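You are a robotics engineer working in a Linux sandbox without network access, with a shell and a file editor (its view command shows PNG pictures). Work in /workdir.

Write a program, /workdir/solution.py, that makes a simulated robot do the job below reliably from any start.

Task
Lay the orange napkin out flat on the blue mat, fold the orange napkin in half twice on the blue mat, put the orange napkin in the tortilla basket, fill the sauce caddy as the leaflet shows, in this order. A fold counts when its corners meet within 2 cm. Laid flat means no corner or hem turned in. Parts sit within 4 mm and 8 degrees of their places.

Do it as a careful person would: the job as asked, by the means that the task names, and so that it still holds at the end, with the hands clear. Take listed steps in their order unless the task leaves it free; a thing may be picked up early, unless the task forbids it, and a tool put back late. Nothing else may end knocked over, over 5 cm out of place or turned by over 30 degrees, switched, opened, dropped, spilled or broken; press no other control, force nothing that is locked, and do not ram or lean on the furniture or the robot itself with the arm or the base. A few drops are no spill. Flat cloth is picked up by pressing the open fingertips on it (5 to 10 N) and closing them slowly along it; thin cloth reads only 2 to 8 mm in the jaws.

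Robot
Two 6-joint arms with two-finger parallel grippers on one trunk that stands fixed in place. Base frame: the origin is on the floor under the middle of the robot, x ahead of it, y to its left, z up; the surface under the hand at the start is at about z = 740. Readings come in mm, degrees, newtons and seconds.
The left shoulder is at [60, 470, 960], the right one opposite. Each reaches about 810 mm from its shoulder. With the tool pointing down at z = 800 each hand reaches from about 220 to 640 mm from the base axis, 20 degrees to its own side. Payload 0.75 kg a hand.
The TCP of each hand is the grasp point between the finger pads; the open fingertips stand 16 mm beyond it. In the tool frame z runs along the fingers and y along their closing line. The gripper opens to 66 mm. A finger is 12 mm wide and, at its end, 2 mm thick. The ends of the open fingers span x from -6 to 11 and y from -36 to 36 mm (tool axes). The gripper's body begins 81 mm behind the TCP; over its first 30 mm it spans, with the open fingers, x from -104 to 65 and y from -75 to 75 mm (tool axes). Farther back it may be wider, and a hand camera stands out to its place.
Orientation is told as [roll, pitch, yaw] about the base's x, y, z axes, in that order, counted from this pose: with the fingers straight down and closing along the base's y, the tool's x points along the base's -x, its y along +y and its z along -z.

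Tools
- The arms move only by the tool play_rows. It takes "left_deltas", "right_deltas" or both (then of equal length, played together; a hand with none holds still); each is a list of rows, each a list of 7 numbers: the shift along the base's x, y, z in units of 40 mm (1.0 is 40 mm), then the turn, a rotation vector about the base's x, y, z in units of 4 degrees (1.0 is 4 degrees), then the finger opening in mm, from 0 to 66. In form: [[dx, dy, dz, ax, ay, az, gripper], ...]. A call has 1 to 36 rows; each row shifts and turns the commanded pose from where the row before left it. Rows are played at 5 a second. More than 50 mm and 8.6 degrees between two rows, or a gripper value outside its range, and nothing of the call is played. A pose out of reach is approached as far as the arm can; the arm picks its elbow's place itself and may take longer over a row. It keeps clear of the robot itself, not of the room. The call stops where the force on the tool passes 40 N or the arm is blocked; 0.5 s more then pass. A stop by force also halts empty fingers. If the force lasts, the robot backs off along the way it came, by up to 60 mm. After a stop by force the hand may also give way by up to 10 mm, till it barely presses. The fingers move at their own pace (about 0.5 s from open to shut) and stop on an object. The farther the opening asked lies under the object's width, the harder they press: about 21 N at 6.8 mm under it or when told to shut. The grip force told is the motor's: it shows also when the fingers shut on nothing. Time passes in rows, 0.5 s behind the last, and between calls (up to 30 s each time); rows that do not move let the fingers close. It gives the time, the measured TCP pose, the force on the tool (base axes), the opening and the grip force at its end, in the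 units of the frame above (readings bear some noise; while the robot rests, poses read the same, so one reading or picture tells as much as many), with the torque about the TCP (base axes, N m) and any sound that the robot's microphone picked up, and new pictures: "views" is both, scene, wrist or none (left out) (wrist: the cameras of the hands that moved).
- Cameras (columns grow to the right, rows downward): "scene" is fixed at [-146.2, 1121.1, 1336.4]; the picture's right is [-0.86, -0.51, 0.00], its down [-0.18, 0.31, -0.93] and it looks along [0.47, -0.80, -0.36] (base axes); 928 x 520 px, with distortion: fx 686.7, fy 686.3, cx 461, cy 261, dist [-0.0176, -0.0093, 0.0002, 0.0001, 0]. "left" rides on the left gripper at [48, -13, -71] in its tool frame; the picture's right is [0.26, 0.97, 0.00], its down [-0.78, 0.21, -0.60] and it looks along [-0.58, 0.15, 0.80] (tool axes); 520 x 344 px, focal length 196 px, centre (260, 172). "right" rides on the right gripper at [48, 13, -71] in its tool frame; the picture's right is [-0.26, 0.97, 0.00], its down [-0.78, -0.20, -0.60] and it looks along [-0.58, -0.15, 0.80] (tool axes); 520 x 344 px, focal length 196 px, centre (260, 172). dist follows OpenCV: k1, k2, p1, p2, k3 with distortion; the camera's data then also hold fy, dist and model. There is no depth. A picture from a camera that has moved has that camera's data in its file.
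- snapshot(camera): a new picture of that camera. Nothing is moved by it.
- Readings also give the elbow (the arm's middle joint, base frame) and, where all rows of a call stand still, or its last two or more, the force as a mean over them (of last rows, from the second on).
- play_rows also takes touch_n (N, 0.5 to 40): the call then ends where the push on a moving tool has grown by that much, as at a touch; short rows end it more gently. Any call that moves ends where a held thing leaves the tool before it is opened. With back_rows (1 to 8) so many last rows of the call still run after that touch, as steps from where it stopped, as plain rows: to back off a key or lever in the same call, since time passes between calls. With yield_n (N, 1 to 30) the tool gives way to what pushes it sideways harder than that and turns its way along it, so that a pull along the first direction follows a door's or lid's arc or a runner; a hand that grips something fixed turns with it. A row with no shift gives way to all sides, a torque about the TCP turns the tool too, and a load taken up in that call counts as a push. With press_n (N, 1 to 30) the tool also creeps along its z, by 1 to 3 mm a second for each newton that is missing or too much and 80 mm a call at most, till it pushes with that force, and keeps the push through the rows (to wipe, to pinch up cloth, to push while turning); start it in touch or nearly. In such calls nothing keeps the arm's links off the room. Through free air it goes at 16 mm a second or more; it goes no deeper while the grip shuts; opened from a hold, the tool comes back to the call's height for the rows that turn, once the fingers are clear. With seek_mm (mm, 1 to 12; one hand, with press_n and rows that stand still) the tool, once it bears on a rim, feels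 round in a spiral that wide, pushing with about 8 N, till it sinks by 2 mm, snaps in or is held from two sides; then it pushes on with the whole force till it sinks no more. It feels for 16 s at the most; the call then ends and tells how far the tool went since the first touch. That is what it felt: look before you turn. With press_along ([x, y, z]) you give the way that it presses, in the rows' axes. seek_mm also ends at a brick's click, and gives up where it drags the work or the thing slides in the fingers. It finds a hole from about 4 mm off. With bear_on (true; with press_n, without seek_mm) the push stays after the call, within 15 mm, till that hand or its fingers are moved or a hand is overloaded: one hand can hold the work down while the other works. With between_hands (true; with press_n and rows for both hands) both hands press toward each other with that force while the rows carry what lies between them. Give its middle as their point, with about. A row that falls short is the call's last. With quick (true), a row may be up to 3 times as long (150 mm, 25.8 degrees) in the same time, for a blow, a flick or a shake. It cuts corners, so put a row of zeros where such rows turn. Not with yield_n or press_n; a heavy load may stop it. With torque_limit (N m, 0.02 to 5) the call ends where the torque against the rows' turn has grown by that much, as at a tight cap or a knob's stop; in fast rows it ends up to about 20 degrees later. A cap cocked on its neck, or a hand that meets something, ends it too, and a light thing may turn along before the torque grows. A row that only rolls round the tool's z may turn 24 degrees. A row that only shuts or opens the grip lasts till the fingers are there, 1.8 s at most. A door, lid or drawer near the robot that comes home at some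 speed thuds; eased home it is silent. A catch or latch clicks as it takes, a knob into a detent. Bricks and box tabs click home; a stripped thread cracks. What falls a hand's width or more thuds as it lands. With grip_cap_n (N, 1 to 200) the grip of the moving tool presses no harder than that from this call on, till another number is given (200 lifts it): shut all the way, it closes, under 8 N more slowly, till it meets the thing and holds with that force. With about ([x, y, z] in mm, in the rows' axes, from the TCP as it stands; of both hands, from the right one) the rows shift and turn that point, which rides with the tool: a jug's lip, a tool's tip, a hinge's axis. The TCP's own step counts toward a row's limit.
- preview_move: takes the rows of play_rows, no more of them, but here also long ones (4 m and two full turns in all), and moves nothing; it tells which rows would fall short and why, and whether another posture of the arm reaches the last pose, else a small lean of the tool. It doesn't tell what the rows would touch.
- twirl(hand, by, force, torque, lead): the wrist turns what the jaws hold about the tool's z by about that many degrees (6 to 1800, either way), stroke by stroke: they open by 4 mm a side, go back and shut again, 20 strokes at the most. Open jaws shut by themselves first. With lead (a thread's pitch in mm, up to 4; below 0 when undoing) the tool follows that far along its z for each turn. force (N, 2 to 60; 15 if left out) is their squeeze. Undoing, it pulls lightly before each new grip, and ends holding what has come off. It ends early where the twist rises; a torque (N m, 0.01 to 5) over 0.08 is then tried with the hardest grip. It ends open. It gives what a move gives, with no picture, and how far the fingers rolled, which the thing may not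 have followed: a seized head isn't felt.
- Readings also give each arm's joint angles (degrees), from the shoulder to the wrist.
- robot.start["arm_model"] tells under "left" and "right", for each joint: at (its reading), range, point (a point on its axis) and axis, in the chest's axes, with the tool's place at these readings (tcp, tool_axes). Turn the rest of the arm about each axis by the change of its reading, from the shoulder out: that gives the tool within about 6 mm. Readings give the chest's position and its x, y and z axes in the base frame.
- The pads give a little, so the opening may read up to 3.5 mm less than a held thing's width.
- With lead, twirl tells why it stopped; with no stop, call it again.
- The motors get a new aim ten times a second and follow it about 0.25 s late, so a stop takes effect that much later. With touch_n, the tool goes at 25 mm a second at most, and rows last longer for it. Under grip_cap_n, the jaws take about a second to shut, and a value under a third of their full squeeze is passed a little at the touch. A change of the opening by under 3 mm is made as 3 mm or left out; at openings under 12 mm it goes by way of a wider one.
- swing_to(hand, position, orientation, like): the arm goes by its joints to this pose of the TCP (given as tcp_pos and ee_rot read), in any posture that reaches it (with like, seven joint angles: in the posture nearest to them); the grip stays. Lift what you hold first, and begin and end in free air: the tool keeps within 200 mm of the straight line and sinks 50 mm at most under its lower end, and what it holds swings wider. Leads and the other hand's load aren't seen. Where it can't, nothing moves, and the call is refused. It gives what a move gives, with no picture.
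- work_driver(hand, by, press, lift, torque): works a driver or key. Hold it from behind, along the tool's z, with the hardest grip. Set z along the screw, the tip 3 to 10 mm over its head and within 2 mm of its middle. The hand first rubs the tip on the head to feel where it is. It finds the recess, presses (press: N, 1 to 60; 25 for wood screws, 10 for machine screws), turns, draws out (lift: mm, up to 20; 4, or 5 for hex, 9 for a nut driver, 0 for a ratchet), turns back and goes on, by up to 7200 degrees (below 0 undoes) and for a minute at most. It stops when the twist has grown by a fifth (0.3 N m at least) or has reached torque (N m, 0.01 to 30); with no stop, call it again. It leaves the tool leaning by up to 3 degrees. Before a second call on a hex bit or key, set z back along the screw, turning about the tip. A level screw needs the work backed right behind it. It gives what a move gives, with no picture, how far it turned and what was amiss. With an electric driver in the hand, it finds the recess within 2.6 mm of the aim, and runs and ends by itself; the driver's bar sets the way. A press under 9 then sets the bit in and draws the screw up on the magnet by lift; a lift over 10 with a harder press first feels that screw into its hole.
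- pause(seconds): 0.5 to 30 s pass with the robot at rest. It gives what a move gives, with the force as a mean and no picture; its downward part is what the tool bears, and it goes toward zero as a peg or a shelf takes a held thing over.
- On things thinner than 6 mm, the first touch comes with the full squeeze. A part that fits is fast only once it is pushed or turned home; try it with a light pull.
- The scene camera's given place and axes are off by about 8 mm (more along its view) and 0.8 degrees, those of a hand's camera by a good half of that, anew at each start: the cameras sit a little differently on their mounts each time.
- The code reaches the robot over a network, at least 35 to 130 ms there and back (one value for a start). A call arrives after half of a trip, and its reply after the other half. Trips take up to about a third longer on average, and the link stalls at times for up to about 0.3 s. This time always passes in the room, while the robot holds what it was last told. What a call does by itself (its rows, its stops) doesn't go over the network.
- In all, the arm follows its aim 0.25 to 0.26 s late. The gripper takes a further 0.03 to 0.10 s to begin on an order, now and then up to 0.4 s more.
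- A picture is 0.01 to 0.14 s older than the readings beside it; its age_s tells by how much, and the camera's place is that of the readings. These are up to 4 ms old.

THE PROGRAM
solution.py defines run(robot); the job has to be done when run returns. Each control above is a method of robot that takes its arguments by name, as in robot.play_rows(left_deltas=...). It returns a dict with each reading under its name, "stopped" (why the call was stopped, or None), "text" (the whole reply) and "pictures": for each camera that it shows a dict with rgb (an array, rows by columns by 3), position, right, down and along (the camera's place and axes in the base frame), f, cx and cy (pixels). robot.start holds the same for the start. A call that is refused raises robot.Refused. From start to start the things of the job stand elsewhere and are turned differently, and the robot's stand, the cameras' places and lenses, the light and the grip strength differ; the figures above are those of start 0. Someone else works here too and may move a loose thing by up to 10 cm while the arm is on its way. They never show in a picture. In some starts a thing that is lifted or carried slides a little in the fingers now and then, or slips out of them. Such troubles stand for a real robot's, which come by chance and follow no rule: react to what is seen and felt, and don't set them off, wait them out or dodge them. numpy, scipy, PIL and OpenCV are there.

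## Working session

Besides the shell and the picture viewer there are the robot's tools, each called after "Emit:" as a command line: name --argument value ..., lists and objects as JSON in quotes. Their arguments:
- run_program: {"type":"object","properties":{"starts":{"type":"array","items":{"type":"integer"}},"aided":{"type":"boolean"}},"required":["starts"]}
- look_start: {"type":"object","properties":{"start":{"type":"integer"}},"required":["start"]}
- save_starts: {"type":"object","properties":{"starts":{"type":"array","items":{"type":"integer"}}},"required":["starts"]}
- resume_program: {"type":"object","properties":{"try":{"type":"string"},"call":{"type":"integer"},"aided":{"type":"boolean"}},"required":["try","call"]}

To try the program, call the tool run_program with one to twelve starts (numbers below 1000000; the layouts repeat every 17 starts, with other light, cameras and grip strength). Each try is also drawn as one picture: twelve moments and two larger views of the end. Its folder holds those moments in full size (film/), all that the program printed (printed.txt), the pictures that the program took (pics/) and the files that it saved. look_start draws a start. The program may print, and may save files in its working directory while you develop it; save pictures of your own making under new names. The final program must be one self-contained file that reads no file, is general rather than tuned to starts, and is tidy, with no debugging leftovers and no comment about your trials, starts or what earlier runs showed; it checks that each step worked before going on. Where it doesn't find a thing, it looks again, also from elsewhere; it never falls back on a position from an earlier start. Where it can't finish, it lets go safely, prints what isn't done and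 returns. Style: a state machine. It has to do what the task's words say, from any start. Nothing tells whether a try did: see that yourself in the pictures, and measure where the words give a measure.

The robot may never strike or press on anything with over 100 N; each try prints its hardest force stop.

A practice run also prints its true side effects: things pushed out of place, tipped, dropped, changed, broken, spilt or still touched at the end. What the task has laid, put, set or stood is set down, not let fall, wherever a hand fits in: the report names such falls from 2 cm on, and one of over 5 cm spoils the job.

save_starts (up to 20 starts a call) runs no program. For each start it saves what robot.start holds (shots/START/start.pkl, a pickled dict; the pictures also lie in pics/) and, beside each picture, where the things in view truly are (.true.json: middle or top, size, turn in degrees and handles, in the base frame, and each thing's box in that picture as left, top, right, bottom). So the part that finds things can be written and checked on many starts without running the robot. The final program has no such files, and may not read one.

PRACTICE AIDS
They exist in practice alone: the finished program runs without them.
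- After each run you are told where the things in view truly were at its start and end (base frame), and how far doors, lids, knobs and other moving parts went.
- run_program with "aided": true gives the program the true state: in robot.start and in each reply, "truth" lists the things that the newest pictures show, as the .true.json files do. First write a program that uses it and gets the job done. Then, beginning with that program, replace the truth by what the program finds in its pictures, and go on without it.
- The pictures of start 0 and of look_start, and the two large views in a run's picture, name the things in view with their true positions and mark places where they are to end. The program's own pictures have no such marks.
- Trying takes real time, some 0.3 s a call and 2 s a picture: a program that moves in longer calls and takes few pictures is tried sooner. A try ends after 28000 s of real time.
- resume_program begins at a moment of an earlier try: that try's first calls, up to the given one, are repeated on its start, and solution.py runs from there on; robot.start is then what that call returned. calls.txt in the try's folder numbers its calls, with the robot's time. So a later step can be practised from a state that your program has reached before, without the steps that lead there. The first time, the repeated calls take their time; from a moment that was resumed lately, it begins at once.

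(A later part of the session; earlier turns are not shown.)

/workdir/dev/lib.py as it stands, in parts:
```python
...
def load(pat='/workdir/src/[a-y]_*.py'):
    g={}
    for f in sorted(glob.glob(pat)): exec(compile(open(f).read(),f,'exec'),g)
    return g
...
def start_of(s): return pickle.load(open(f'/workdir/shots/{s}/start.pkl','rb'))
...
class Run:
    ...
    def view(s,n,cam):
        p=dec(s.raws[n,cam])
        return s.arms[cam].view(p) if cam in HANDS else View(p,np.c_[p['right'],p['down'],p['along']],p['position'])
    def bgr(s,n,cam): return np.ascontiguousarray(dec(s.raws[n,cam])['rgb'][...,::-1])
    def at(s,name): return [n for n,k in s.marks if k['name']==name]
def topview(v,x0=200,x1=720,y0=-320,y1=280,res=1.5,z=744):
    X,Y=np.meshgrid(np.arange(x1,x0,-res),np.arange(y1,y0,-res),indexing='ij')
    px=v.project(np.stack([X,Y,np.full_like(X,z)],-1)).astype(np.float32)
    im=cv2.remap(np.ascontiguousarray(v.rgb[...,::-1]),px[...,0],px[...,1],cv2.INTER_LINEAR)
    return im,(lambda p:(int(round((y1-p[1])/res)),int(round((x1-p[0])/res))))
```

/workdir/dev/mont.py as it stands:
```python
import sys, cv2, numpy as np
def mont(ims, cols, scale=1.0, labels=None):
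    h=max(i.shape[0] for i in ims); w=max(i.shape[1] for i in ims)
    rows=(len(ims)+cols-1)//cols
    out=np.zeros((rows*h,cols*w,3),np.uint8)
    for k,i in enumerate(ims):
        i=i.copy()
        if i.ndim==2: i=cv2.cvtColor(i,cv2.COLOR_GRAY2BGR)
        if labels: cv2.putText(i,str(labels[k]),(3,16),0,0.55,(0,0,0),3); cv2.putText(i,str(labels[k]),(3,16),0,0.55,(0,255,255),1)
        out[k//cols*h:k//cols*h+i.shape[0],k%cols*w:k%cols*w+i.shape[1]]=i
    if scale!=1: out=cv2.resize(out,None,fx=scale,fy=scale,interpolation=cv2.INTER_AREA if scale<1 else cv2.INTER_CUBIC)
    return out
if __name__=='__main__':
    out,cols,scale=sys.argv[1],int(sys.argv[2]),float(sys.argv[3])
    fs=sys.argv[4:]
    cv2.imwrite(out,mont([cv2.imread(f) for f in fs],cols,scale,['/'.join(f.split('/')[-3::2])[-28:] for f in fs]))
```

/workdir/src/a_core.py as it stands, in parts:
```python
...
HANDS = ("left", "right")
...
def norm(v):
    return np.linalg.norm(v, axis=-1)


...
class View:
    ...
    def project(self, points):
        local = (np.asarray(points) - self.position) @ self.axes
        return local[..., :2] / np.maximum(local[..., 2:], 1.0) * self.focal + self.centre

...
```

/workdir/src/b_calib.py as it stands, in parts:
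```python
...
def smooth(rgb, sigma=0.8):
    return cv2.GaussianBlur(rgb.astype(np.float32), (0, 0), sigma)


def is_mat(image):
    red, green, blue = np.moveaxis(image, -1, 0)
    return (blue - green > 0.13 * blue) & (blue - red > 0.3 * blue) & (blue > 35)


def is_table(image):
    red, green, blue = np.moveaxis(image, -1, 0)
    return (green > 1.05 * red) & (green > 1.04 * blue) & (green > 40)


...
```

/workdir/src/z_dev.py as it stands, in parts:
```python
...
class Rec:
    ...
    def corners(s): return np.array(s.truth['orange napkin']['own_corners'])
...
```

View /workdir/tmp/a.png

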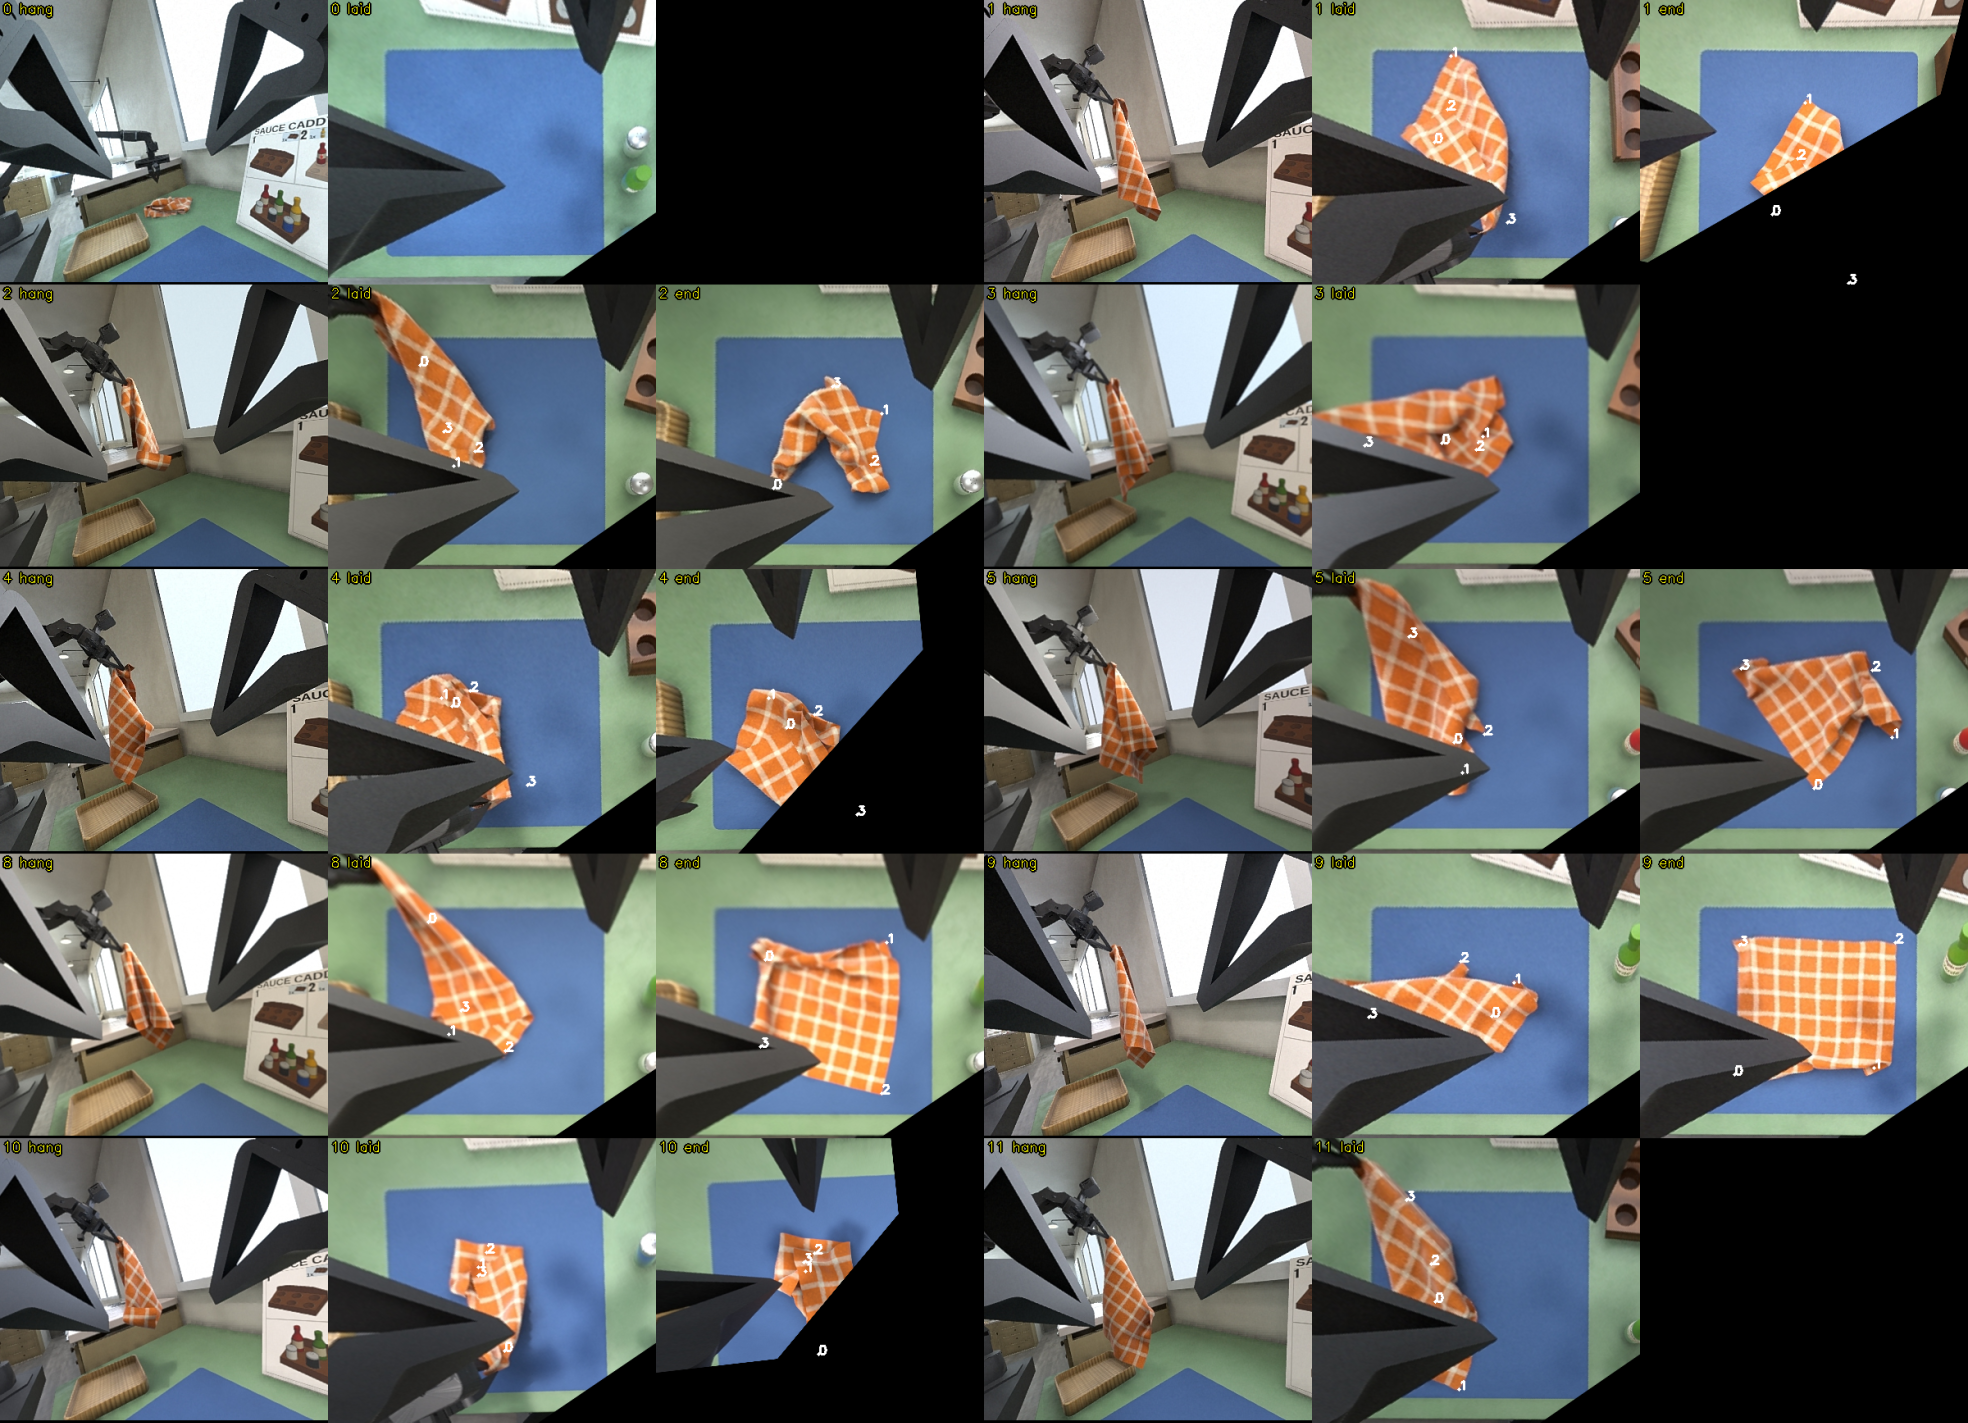

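```bash
cd /workdir; grep -h press_n runs/004*/dev.txt | cut -c1-22,60-130 | head -20; grep -h -B1 press_n runs/004*/dev.txt | grep -o " t [0-9.]*" | paste - - | awk '{printf "%.1f ", $4-$2}'; echo; grep -h -e blocked -e force -e short -e left\ the runs/004*/dev.txt | cut -c1-200 | head
cat > dev/v1.py <<'E'
from lib import *
ims=[];lab=[]
for s in (1,2,3,4,5,8,9,10,11):
    r=Run(f'004_start{s}')
    n=r.at('hang')[0]
    for cam,nn in (('right',n-1),('scene',n)):
        v=r.view(nn,cam); c=r.corners[nn]; px=v.project(c); m=v.project(r.poses[nn]['left'][1]-[0,0,185]); k=v.focal/norm(r.poses[nn]['left'][1]-v.position)
        sc=1.15/k; M=np.array([[sc,0,130-m[0]*sc],[0,sc,250-m[1]*sc]]) if cam=='scene' else np.array([[-sc,0,130+m[0]*sc],[0,-sc,250+m[1]*sc]])
        im=cv2.warpAffine(r.bgr(nn,cam),M,(260,520),flags=cv2.INTER_CUBIC)
        for j,p in enumerate(px): q=tuple((M@[*p,1]).astype(int)); cv2.putText(im,str(j),q,0,.5,(255,255,0),1); cv2.circle(im,q,2,(255,255,0),-1)
        if cam=='right': ims.append(im); lab.append(s)
    print(s,r.corners[n].astype(int).tolist(),r.poses[n]['left'][1])
cv2.imwrite('/workdir/tmp/a.png',mont(ims,5,1.3,lab))
E
cd dev; python3 v1.py
```

```text
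10 play_ w62 t 31.2 {']}  l [650 434 758] [ 1  0 62] F[1 0 8] w7.8 C [[530,439,757],[594,327,
10 play_ w22 t 25.8 {']}  l [656 432 757] [ -2  -2 -16] F[0 1 9] w1.4 C [[577,420,749],[616,3
19 play_ w6 t 41.9 {'p}  r [449  15 848] [ -4 -18  30] F[-4 -5  0] w40.0 C [[460,57,743],[618
10 play_ w78 t 31.5 {']}  l [613 357 759] [  0   2 -71] F[-2  0  8] w8.6 C [[625,396,747],[56
19 play_ w48 t 51.2 {']}  r [472 -21 758] [-5 -5 83] F[ 0 -1  7] w1.6 C [[334,-45,827],[483,1
10 play_ w29 t 25.9 {']}  l [700 381 758] [ -2 -19 -30] F[-1  1  8] w1.5 C [[593,389,754],[61
10 play_ w74 t 31.2 {']}  l [614 359 758] [  0  -1 -49] F[-4  1  8] w7.8 C [[591,368,740],[61
19 play_ w107 t 56.2 {1]}  r [412  51 766] [  3 -11  23] F[1 4 8] w6.8 C [[575,112,812],[389,
10 play_ w56 t 30.7 {']}  l [654 417 758] [  2  -3 -28] F[-5  0  7] w2.2 C [[544,406,753],[57
10 play_ w57 t 30.9 {']}  l [680 379 757] [ -4 -14  52] F[-1  0  9] w6.7 C [[582,427,751],[57
19 play_ w6 t 47.4 {'p}  r [443  38 826] [  0 -21  86] F[-6 -6  0] w40.0 C [[470,54,750],[485
10 play_ w22 t 26.2 {']}  l [698 432 759] [  1 -14 -18] F[4 0 8] w1.8 C [[591,413,753],[617,2
19 play_ w40 t 46.7 {']}  r [418  -9 759] [ 1  1 20] F[2 3 8] w1.7 C [[406,17,750],[347,6,743
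10 play_ w61 t 30.8 {']}  l [577 434 757] [  1   1 -57] F[-3  0  8] w6.4 C [[573,438,750],[58
19 play_ w35 t 50.1 {']}  r [410  53 760] [ -3 -10  89] F[ 0 -2  7] w1.9 C [[595,97,837],[411
10 play_ w81 t 35.2 {']}  l [660 372 757] [  3  -2 -40] F[3 0 8] w2.0 C [[525,366,755],[542,2
19 play_ w23 t 54.1 {']}  r [493  22 760] [ -2 -20  75] F[2 4 9] w1.7 C [[435,-38,744],[485,-
7.5 3.4 0.8 8.1 3.4 3.2 8.0 8.0 8.1 7.4 0.7 3.2 3.6 8.3 3.2 12.6 2.3 
11 play_ w9 t 33.1  stopped in row 4 (left hand): the held thing left the tool; the commanded pose is now the measured one l [609 410 873] [  2 -13  62] F[4 0 0] w0.0 C [[530,439,758],[594,327,742],[6
23 play_ w3 t 46.5  stopped in row 1 (left hand): the arm was blocked (hand on the other arm); the commanded pose is now the measured one l [296 -32 969] [ -2 -15 -60] F[ 1 -2  1] w66.1 r [418 -32 985
21 play_ w15 t 49.3  stopped in row 3 (left hand): the arm was blocked (hand on the other arm); the commanded pose is now the measured one l [287 -54 876] [ -4 -21 -60] F[-3  4  1] w1.9 r [436  16 869
1 [[462, 254, 938], [521, 190, 819], [513, 203, 921], [499, 222, 1177]] [ 487.6  220.9 1180.7]
2 [[473, 227, 1152], [503, 241, 947], [542, 144, 956], [470, 230, 993]] [ 487.4  220.6 1182. ]
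3 [[443, 184, 923], [476, 272, 819], [478, 212, 936], [491, 232, 1174]] [ 485.9  220.8 1180.6]
4 [[484, 252, 962], [420, 183, 867], [504, 251, 949], [514, 196, 1179]] [ 486.7  221.1 1181.4]
5 [[494, 252, 927], [510, 216, 818], [470, 189, 929], [491, 226, 1169]] [ 485.5  219.4 1181.8]
8 [[481, 224, 1191], [464, 170, 955], [541, 232, 862], [454, 202, 987]] [ 483.7  220.2 1187.1]
9 [[480, 229, 924], [511, 221, 821], [531, 199, 942], [494, 221, 1186]] [ 486.8  219.  1185.2]
10 [[492, 248, 1156], [492, 230, 947], [513, 144, 972], [475, 251, 979]] [ 486.6  220.4 1181.4]
11 [[511, 252, 931], [472, 156, 813], [538, 294, 920], [492, 242, 1182]] [ 484.8  220.1 1181.4]
```

View /workdir/tmp/a.png

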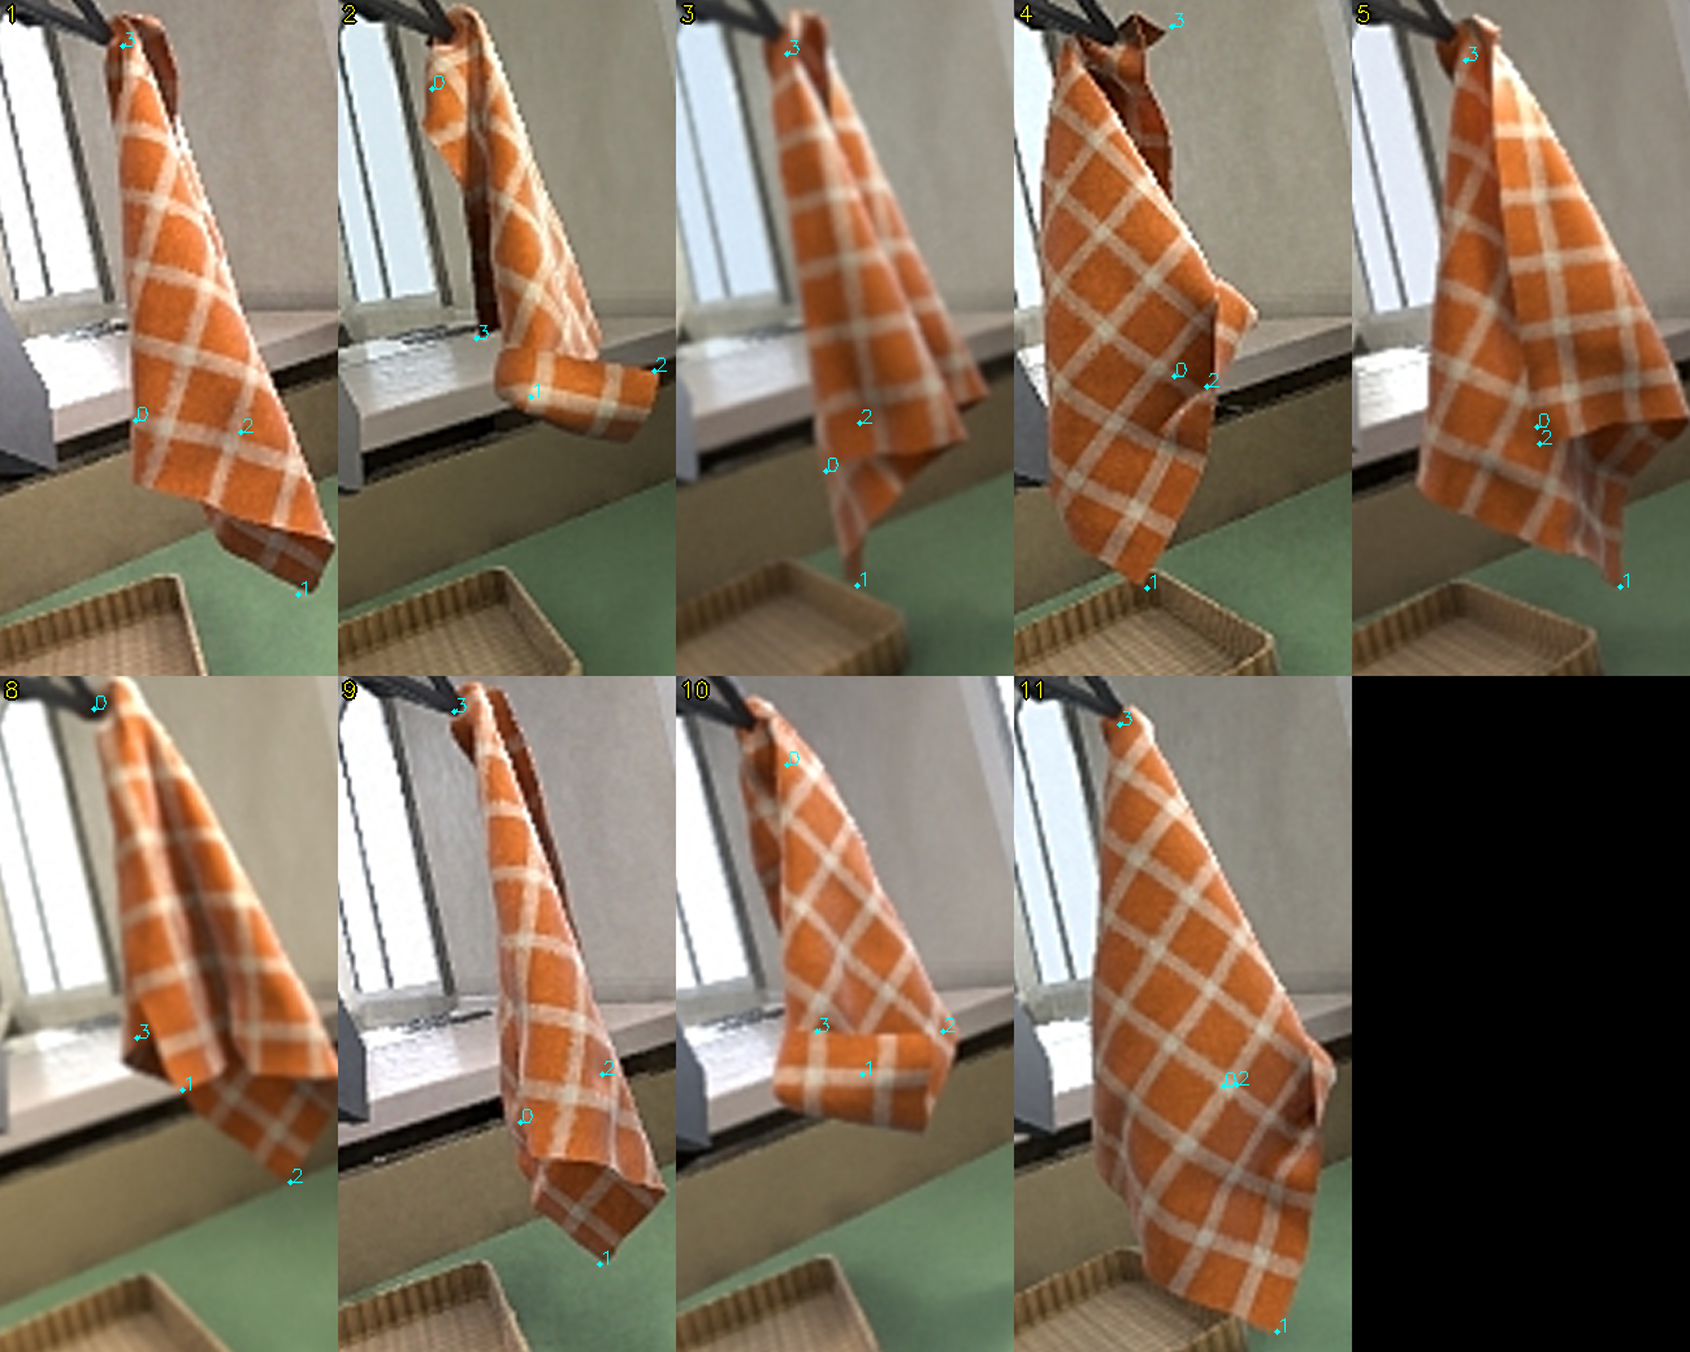

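```bash
cd /workdir/dev; cat > t3.py <<'E'
from lib import *
# chroma of table / mat / napkin / basket / caddy in hand cameras
for s in range(20):
    st=start_of(s); row=[]
    for h in HANDS:
        im=smooth(st['pictures'][h]['rgb'],1)+1; u=np.log(im[...,0]/im[...,1]); v=np.log(im[...,1]/im[...,2])
        t=is_table(im); m=is_mat(im); row.append('%s T(%.2f %.2f %3.0f) M(%.2f %.2f)'%(h[0],np.median(u[t]),np.median(v[t]),np.median(im[t][:,1]),np.median(u[m]),np.median(v[m])))
        for th in json.load(open(f'/workdir/shots/{s}/pics/000_{h}.true.json'))['things']:
            if 'box' in th and (th['name'],h) in (('orange napkin','left'),('tortilla basket','left'),('sauce caddy','right')):
                a,b,c,d=th['box']; k=(u[b:d,a:c]>0.08)&(im[b:d,a:c,0]>50)
                if k.sum()>50: row.append(th['name'][-6:-3]+'(%.2f %.2f %.2f|%.2f %.2f %.2f)'%(*np.percentile(u[b:d,a:c][k],[20,60,95]),*np.percentile(v[b:d,a:c][k],[20,60,95])))
    if s%2==0: print(s,*row)
r=Run('004_start9'); v=r.view(23,'right'); w=r.view(23,'left')
a,f=topview(v,260,620,-220,150,.5); b,f=topview(w,260,620,-220,150,.5)
cv2.imwrite('/workdir/tmp/a.png',mont([a,b],2))
E
python3 t3.py
```

```text
0 l T(-0.23 0.22 142) M(-0.35 -0.38) nap(0.21 0.35 0.51|0.18 0.29 0.52) bas(0.15 0.17 0.23|0.35 0.39 0.45) r T(-0.26 0.19 162) M(-0.40 -0.41)  ca(0.22 0.27 0.37|0.20 0.26 0.38)
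2 l T(-0.16 0.32 162) M(-0.27 -0.29) nap(0.28 0.44 0.64|0.28 0.40 0.73) bas(0.20 0.23 0.29|0.41 0.46 0.54) r T(-0.19 0.30 161) M(-0.31 -0.31)  ca(0.17 0.21 0.36|0.15 0.19 0.49)
4 l T(-0.13 0.31 137) M(-0.24 -0.32) nap(0.31 0.48 0.70|0.28 0.41 0.77) bas(0.24 0.27 0.33|0.41 0.46 0.52) r T(-0.18 0.28 159) M(-0.30 -0.35)  ca(0.21 0.26 0.36|0.13 0.19 0.50)
6 l T(-0.19 0.23 130) M(-0.29 -0.39) nap(0.28 0.45 0.65|0.22 0.37 0.72) bas(0.19 0.22 0.27|0.33 0.38 0.44) r T(-0.21 0.20 139) M(-0.33 -0.42)  ca(0.27 0.33 0.42|0.18 0.25 0.42)
8 l T(-0.21 0.30 146) M(-0.33 -0.32) nap(0.23 0.38 0.59|0.26 0.39 0.77) bas(0.16 0.17 0.24|0.38 0.42 0.52) r T(-0.15 0.29 186) M(-0.28 -0.32)  ca(0.20 0.34 0.43|0.20 0.34 0.53)
10 l T(-0.18 0.24 158) M(-0.31 -0.35) nap(0.25 0.41 0.61|0.22 0.35 0.69) bas(0.17 0.19 0.26|0.32 0.37 0.47) r T(-0.17 0.21 154) M(-0.30 -0.37)  ca(0.25 0.32 0.38|0.14 0.22 0.30)
12 l T(-0.18 0.22 140) M(-0.30 -0.37) nap(0.26 0.40 0.61|0.19 0.30 0.65) bas(0.18 0.21 0.28|0.30 0.35 0.45) r T(-0.16 0.21 142) M(-0.29 -0.37)  ca(0.29 0.34 0.53|0.16 0.23 0.48)
14 l T(-0.25 0.18 133) M(-0.36 -0.44) nap(0.20 0.33 0.59|0.13 0.23 0.63) bas(0.13 0.15 0.22|0.27 0.30 0.41) r T(-0.20 0.19 122) M(-0.32 -0.42)  ca(0.28 0.33 0.50|0.17 0.23 0.48)
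16 l T(-0.16 0.34 133) M(-0.28 -0.30) nap(0.24 0.38 0.61|0.25 0.36 0.60) bas(0.21 0.23 0.31|0.43 0.47 0.56) r T(-0.16 0.33 151) M(-0.29 -0.30)  ca(0.30 0.37 0.54|0.28 0.37 0.68)
18 l T(-0.24 0.24 139) M(-0.35 -0.38) nap(0.22 0.35 0.56|0.19 0.31 0.62) bas(0.15 0.16 0.23|0.34 0.38 0.46) r T(-0.16 0.27 126) M(-0.26 -0.34)  ca(0.28 0.35 0.43|0.19 0.27 0.36)
```

View /workdir/tmp/a.png

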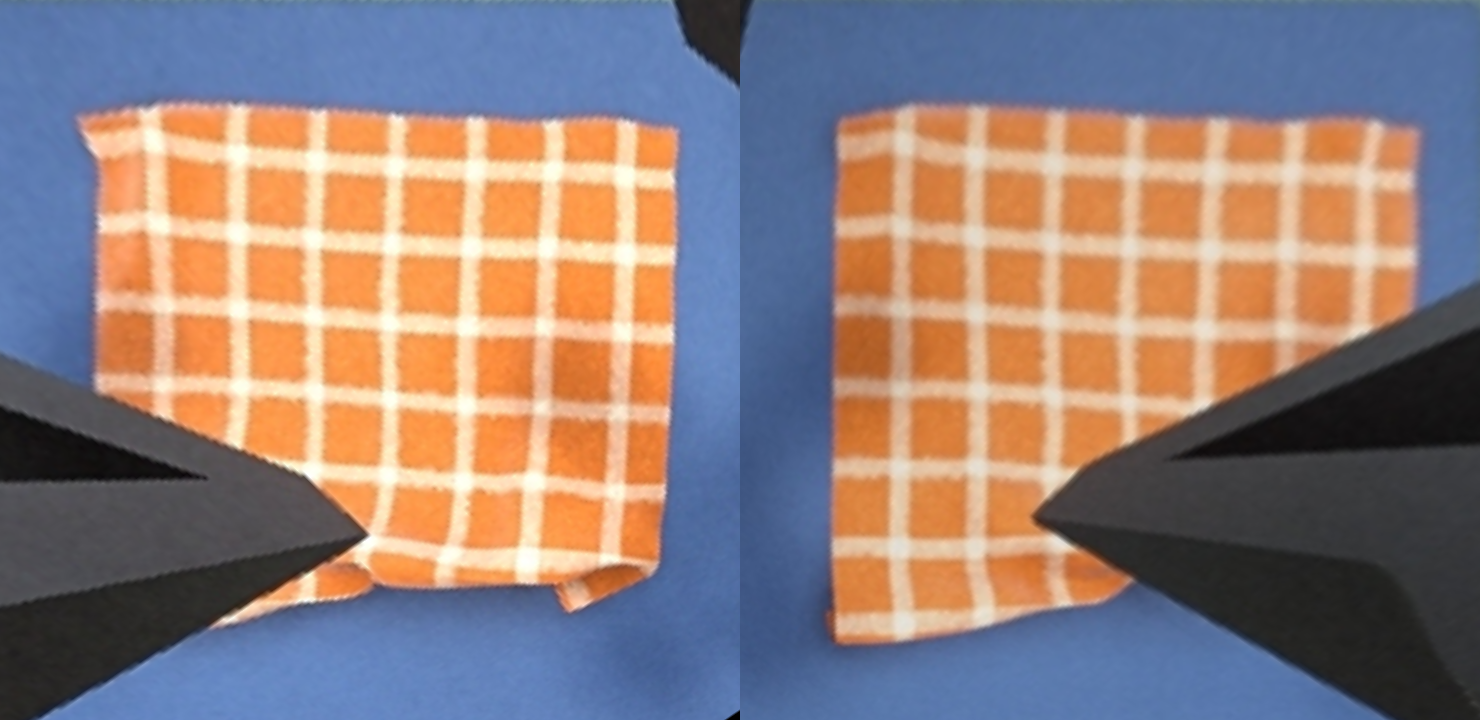

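```bash
cd /workdir; ls; wc -l src/* dev/*; cat src/a_core.py
```

```text
__pycache__
dev
pics
runs
shots
solution.py
src
start0
tmp
  223 src/a_core.py
  146 src/b_calib.py
  134 src/c_rig.py
   25 src/z_dev.py
   53 dev/base0.py
    5 dev/build.sh
   65 dev/cal0.py
   17 dev/cal1.py
   30 dev/cal2.py
   45 dev/e1.py
   80 dev/fing.py
   54 dev/lib.py
   16 dev/mont.py
   22 dev/t2.py
   15 dev/t3.py
   13 dev/t_cal.py
   13 dev/v1.py
  956 total
"""Spread and fold the napkin, lay it in the basket, then fill the sauce caddy.

Lengths are in mm and angles in degrees. All poses are true poses in the base
frame: each arm first calibrates itself on the mat and on its own fingers.
"""
import itertools

import cv2
import numpy as np
from scipy.ndimage import map_coordinates
from scipy.optimize import least_squares

HANDS = ("left", "right")
UP = np.array([0.0, 0.0, 1.0])
TABLE_Z = 740.0
MAT_Z = 742.0
MAT_HALF = np.array([190.0, 200.0])
OPEN = 66.0
TIP = np.array([3.5, 0.0, 16.0])    # middle between the fingertips, tool frame
WRIST_REACH = 592.0                 # from the shoulder to the wrist, with a margin
HAND_LENGTH = 200.0                 # from the wrist to the TCP

# Outline of the two open fingers in the left camera's view (tool frame):
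# inner edge, tip, outer edge. The right camera sees its mirror image.
FINGERS = np.array([
    [[-14.6, -35.3, -46.7], [-1.4, -32.9, 16.1], [9.0, -32.9, 16.1], [21.2, -50.8, -36.7]],
    [[-14.8, 33.1, -46.7], [-1.4, 32.9, 16.0], [8.8, 32.9, 16.1], [18.0, 43.6, -22.0]]])


class Trouble(Exception):
    """The job cannot go on."""


# ---------------------------------------------------------------- geometry

def unit(v):
    return np.asarray(v, float) / (np.linalg.norm(v) + 1e-9)


def norm(v):
    return np.linalg.norm(v, axis=-1)


def wrap(angle, period=360.0):
    return (angle + period / 2) % period - period / 2


def bearing(v):
    return np.degrees(np.arctan2(v[1], v[0]))


def along(angle):
    return np.array([np.cos(np.radians(angle)), np.sin(np.radians(angle))])


def across(v):
    """The plane vector turned by a quarter turn to the left."""
    return np.array([-v[1], v[0]])


def at(xy, z):
    return np.array([xy[0], xy[1], z], float)


def turn(rotvec):
    return cv2.Rodrigues(np.radians(np.asarray(rotvec, float)))[0]


def turn_of(matrix):
    return np.degrees(cv2.Rodrigues(np.asarray(matrix, float))[0].ravel())


def turn2(angle):
    return turn([0, 0, angle])[:2, :2]


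def tool(heading, tilt=0.0, roll=0.0):
    """Tool axes: the camera looks towards `heading`, the fingers lean that way by `tilt`."""
    return turn([0, 0, heading]) @ turn([0, -tilt, 0]) @ turn([roll, 0, 0]) @ np.diag([-1.0, 1, -1])


def sample(image, pixels):
    return map_coordinates(image, [pixels[..., 1], pixels[..., 0]], order=1, mode="nearest")


class View:
    """A picture with the pose of its camera."""

    def __init__(self, picture, axes, position):
        self.rgb, self.axes, self.position = picture["rgb"], axes, position
        self.focal = picture["f"]
        self.centre = np.array([picture["cx"], picture["cy"]]) - 0.5

    def project(self, points):
        local = (np.asarray(points) - self.position) @ self.axes
        return local[..., :2] / np.maximum(local[..., 2:], 1.0) * self.focal + self.centre

    def rays(self, pixels):
        flat = (np.asarray(pixels, float) - self.centre) / self.focal
        return np.concatenate([flat, np.ones(flat.shape[:-1] + (1,))], -1) @ self.axes.T

    def on_plane(self, pixels, z):
        rays = self.rays(pixels)
        depth = (z - self.position[2]) / np.minimum(rays[..., 2:], -0.02)
        return self.position[:2] + depth * rays[..., :2]

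    def shows(self, pixels, margin=0):
        size = np.array(self.rgb.shape[1::-1])
        return np.all((pixels >= margin) & (pixels <= size - 1 - margin), axis=-1)


# ---------------------------------------------------------------- one arm

class Arm:
    """Kinematics of one arm, and the errors that lie between its readings and the truth."""

    JOINTS = [0, 1, 3, 4, 5, 6]
    # Spread of: six joint offsets, base shift, camera turn and camera shift on the hand.
    SPREAD = np.array([1.3, 0.6, 0.6, 3, 2, 3] + [5.0] * 3 + [0.45] * 3 + [4.5] * 3)

    def __init__(self, side, start):
        model = start["arm_model"][side]
        chest = np.array(start["chest position"])
        self.side = side
        self.sign = 1 if side == "left" else -1
        self.zero = np.array(model["at"])[self.JOINTS]
        self.limits = np.array(model["range"])[self.JOINTS]
        self.joint_axes = [unit(a) for a in np.array(model["axis"])[self.JOINTS]]
        self.joint_points = np.array(model["point"])[self.JOINTS] + chest
        self.shoulder = self.joint_points[1]
        u, _, v = np.linalg.svd(np.array(model["tool_axes"]).T)
        self.zero_pose = u @ v, np.array(model["tcp"]) + chest
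        self.errors = np.zeros(15)
        self.grip = OPEN
        self.note(start)

    def note(self, reply):
        roll, pitch, yaw = reply[self.side + "_ee_rot"]
        self.read_axes = tool(yaw, -pitch, roll)
        self.read_tcp = np.array(reply[self.side + "_tcp_pos"])
        self.joints = np.array(reply[self.side + "_joint angles"])[self.JOINTS]
        self.width = reply[self.side + "_gripper_width"]
        self.force = np.array(reply[self.side + "_force"])

    def forward(self, joints):
        """Tool axes, TCP and Jacobian."""
        rot, shift, axes, points = np.eye(3), np.zeros(3), [], []
        for axis, point, angle in zip(self.joint_axes, self.joint_points, joints - self.zero):
            axes.append(rot @ axis)
            points.append(rot @ point + shift)
            step = turn(axes[-1] * angle)
            rot, shift = step @ rot, step @ (shift - points[-1]) + points[-1]
        tcp = rot @ self.zero_pose[1] + shift
        jacobian = np.vstack([np.transpose(axes), np.radians(np.cross(axes, tcp - points).T)])
        return rot @ self.zero_pose[0], tcp, jacobian

    def solve(self, axes, tcp, joints):
        """Joint angles for a pose, going on from the given ones."""
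        for _ in range(25):
            now_axes, now_tcp, jacobian = self.forward(joints)
            miss = np.r_[turn_of(axes @ now_axes.T), tcp - now_tcp]
            if norm(miss) < 0.05:
                break
            step = np.linalg.solve(jacobian.T @ jacobian + 0.003 * np.eye(6), jacobian.T @ miss)
            joints = joints + step * min(1.0, 20 / np.abs(step).max())
        return joints

    def correction(self, joints, errors):
        """The rigid motion that takes the hand as it is read to the hand as it is."""
        read_axes, read_tcp, _ = self.forward(joints)
        axes, tcp, _ = self.forward(joints + errors[:6])
        rot = axes @ read_axes.T
        return rot, tcp + errors[6:9] - rot @ read_tcp

    def pose(self):
        """True tool axes and the true place of the fingertips."""
        rot, shift = self.correction(self.joints, self.errors)
        axes = rot @ self.read_axes
        return axes, rot @ self.read_tcp + shift + axes @ TIP

    def reading_for(self, axes, tip, joints):
        """The axes, TCP and joint angles that are read when the fingertips truly stand so."""
        offsets = self.errors[:6]
        joints = self.solve(axes, tip - axes @ TIP - self.errors[6:9], joints + offsets) - offsets
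        return self.forward(joints)[:2] + (joints,)

    def stretch(self, axes, tip):
        """Distance from the shoulder to the wrist in that pose."""
        return norm(tip - axes @ TIP - HAND_LENGTH * axes[:, 2] - self.shoulder)

    def outward(self, point):
        return bearing(np.asarray(point)[:2] - self.shoulder[:2])

    def reaching(self, tip, heading=None, tilt=0.0):
        """Tool axes with that heading and the least lean from `tilt` that reaches the point."""
        heading = self.outward(tip) if heading is None else heading
        way = 1 if abs(wrap(heading - self.outward(tip))) <= 90 else -1
        for lean in tilt + way * np.arange(0, 75, 1.5):
            if self.stretch(tool(heading, lean), tip) <= WRIST_REACH:
                return tool(heading, lean)
        return None

    def raw(self, picture):
        """A picture of this hand's camera together with the arm's readings."""
        return dict(picture, joints=self.joints, tool=self.read_axes, tcp=self.read_tcp)

    def mounted(self, raw, errors):
        """The view in the tool frame."""
        axes = raw["tool"].T @ np.column_stack([raw["right"], raw["down"], raw["along"]])
        position = raw["tool"].T @ (raw["position"] - raw["tcp"])
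        return View(raw, turn(errors[9:12]) @ axes, position + errors[12:15])

    def view(self, raw, errors=None):
        """The view in the base frame."""
        errors = self.errors if errors is None else errors
        local = self.mounted(raw, errors)
        rot, shift = self.correction(raw["joints"], errors)
        position = rot @ (raw["tcp"] + raw["tool"] @ local.position) + shift
        return View(raw, rot @ raw["tool"] @ local.axes, position)

    def fingers(self, opening=OPEN):
        inward = np.array([[[0, 1, 0]], [[0, -1, 0]]]) * (OPEN - opening) / 2
        return (FINGERS + inward) * [1, self.sign, 1]
```

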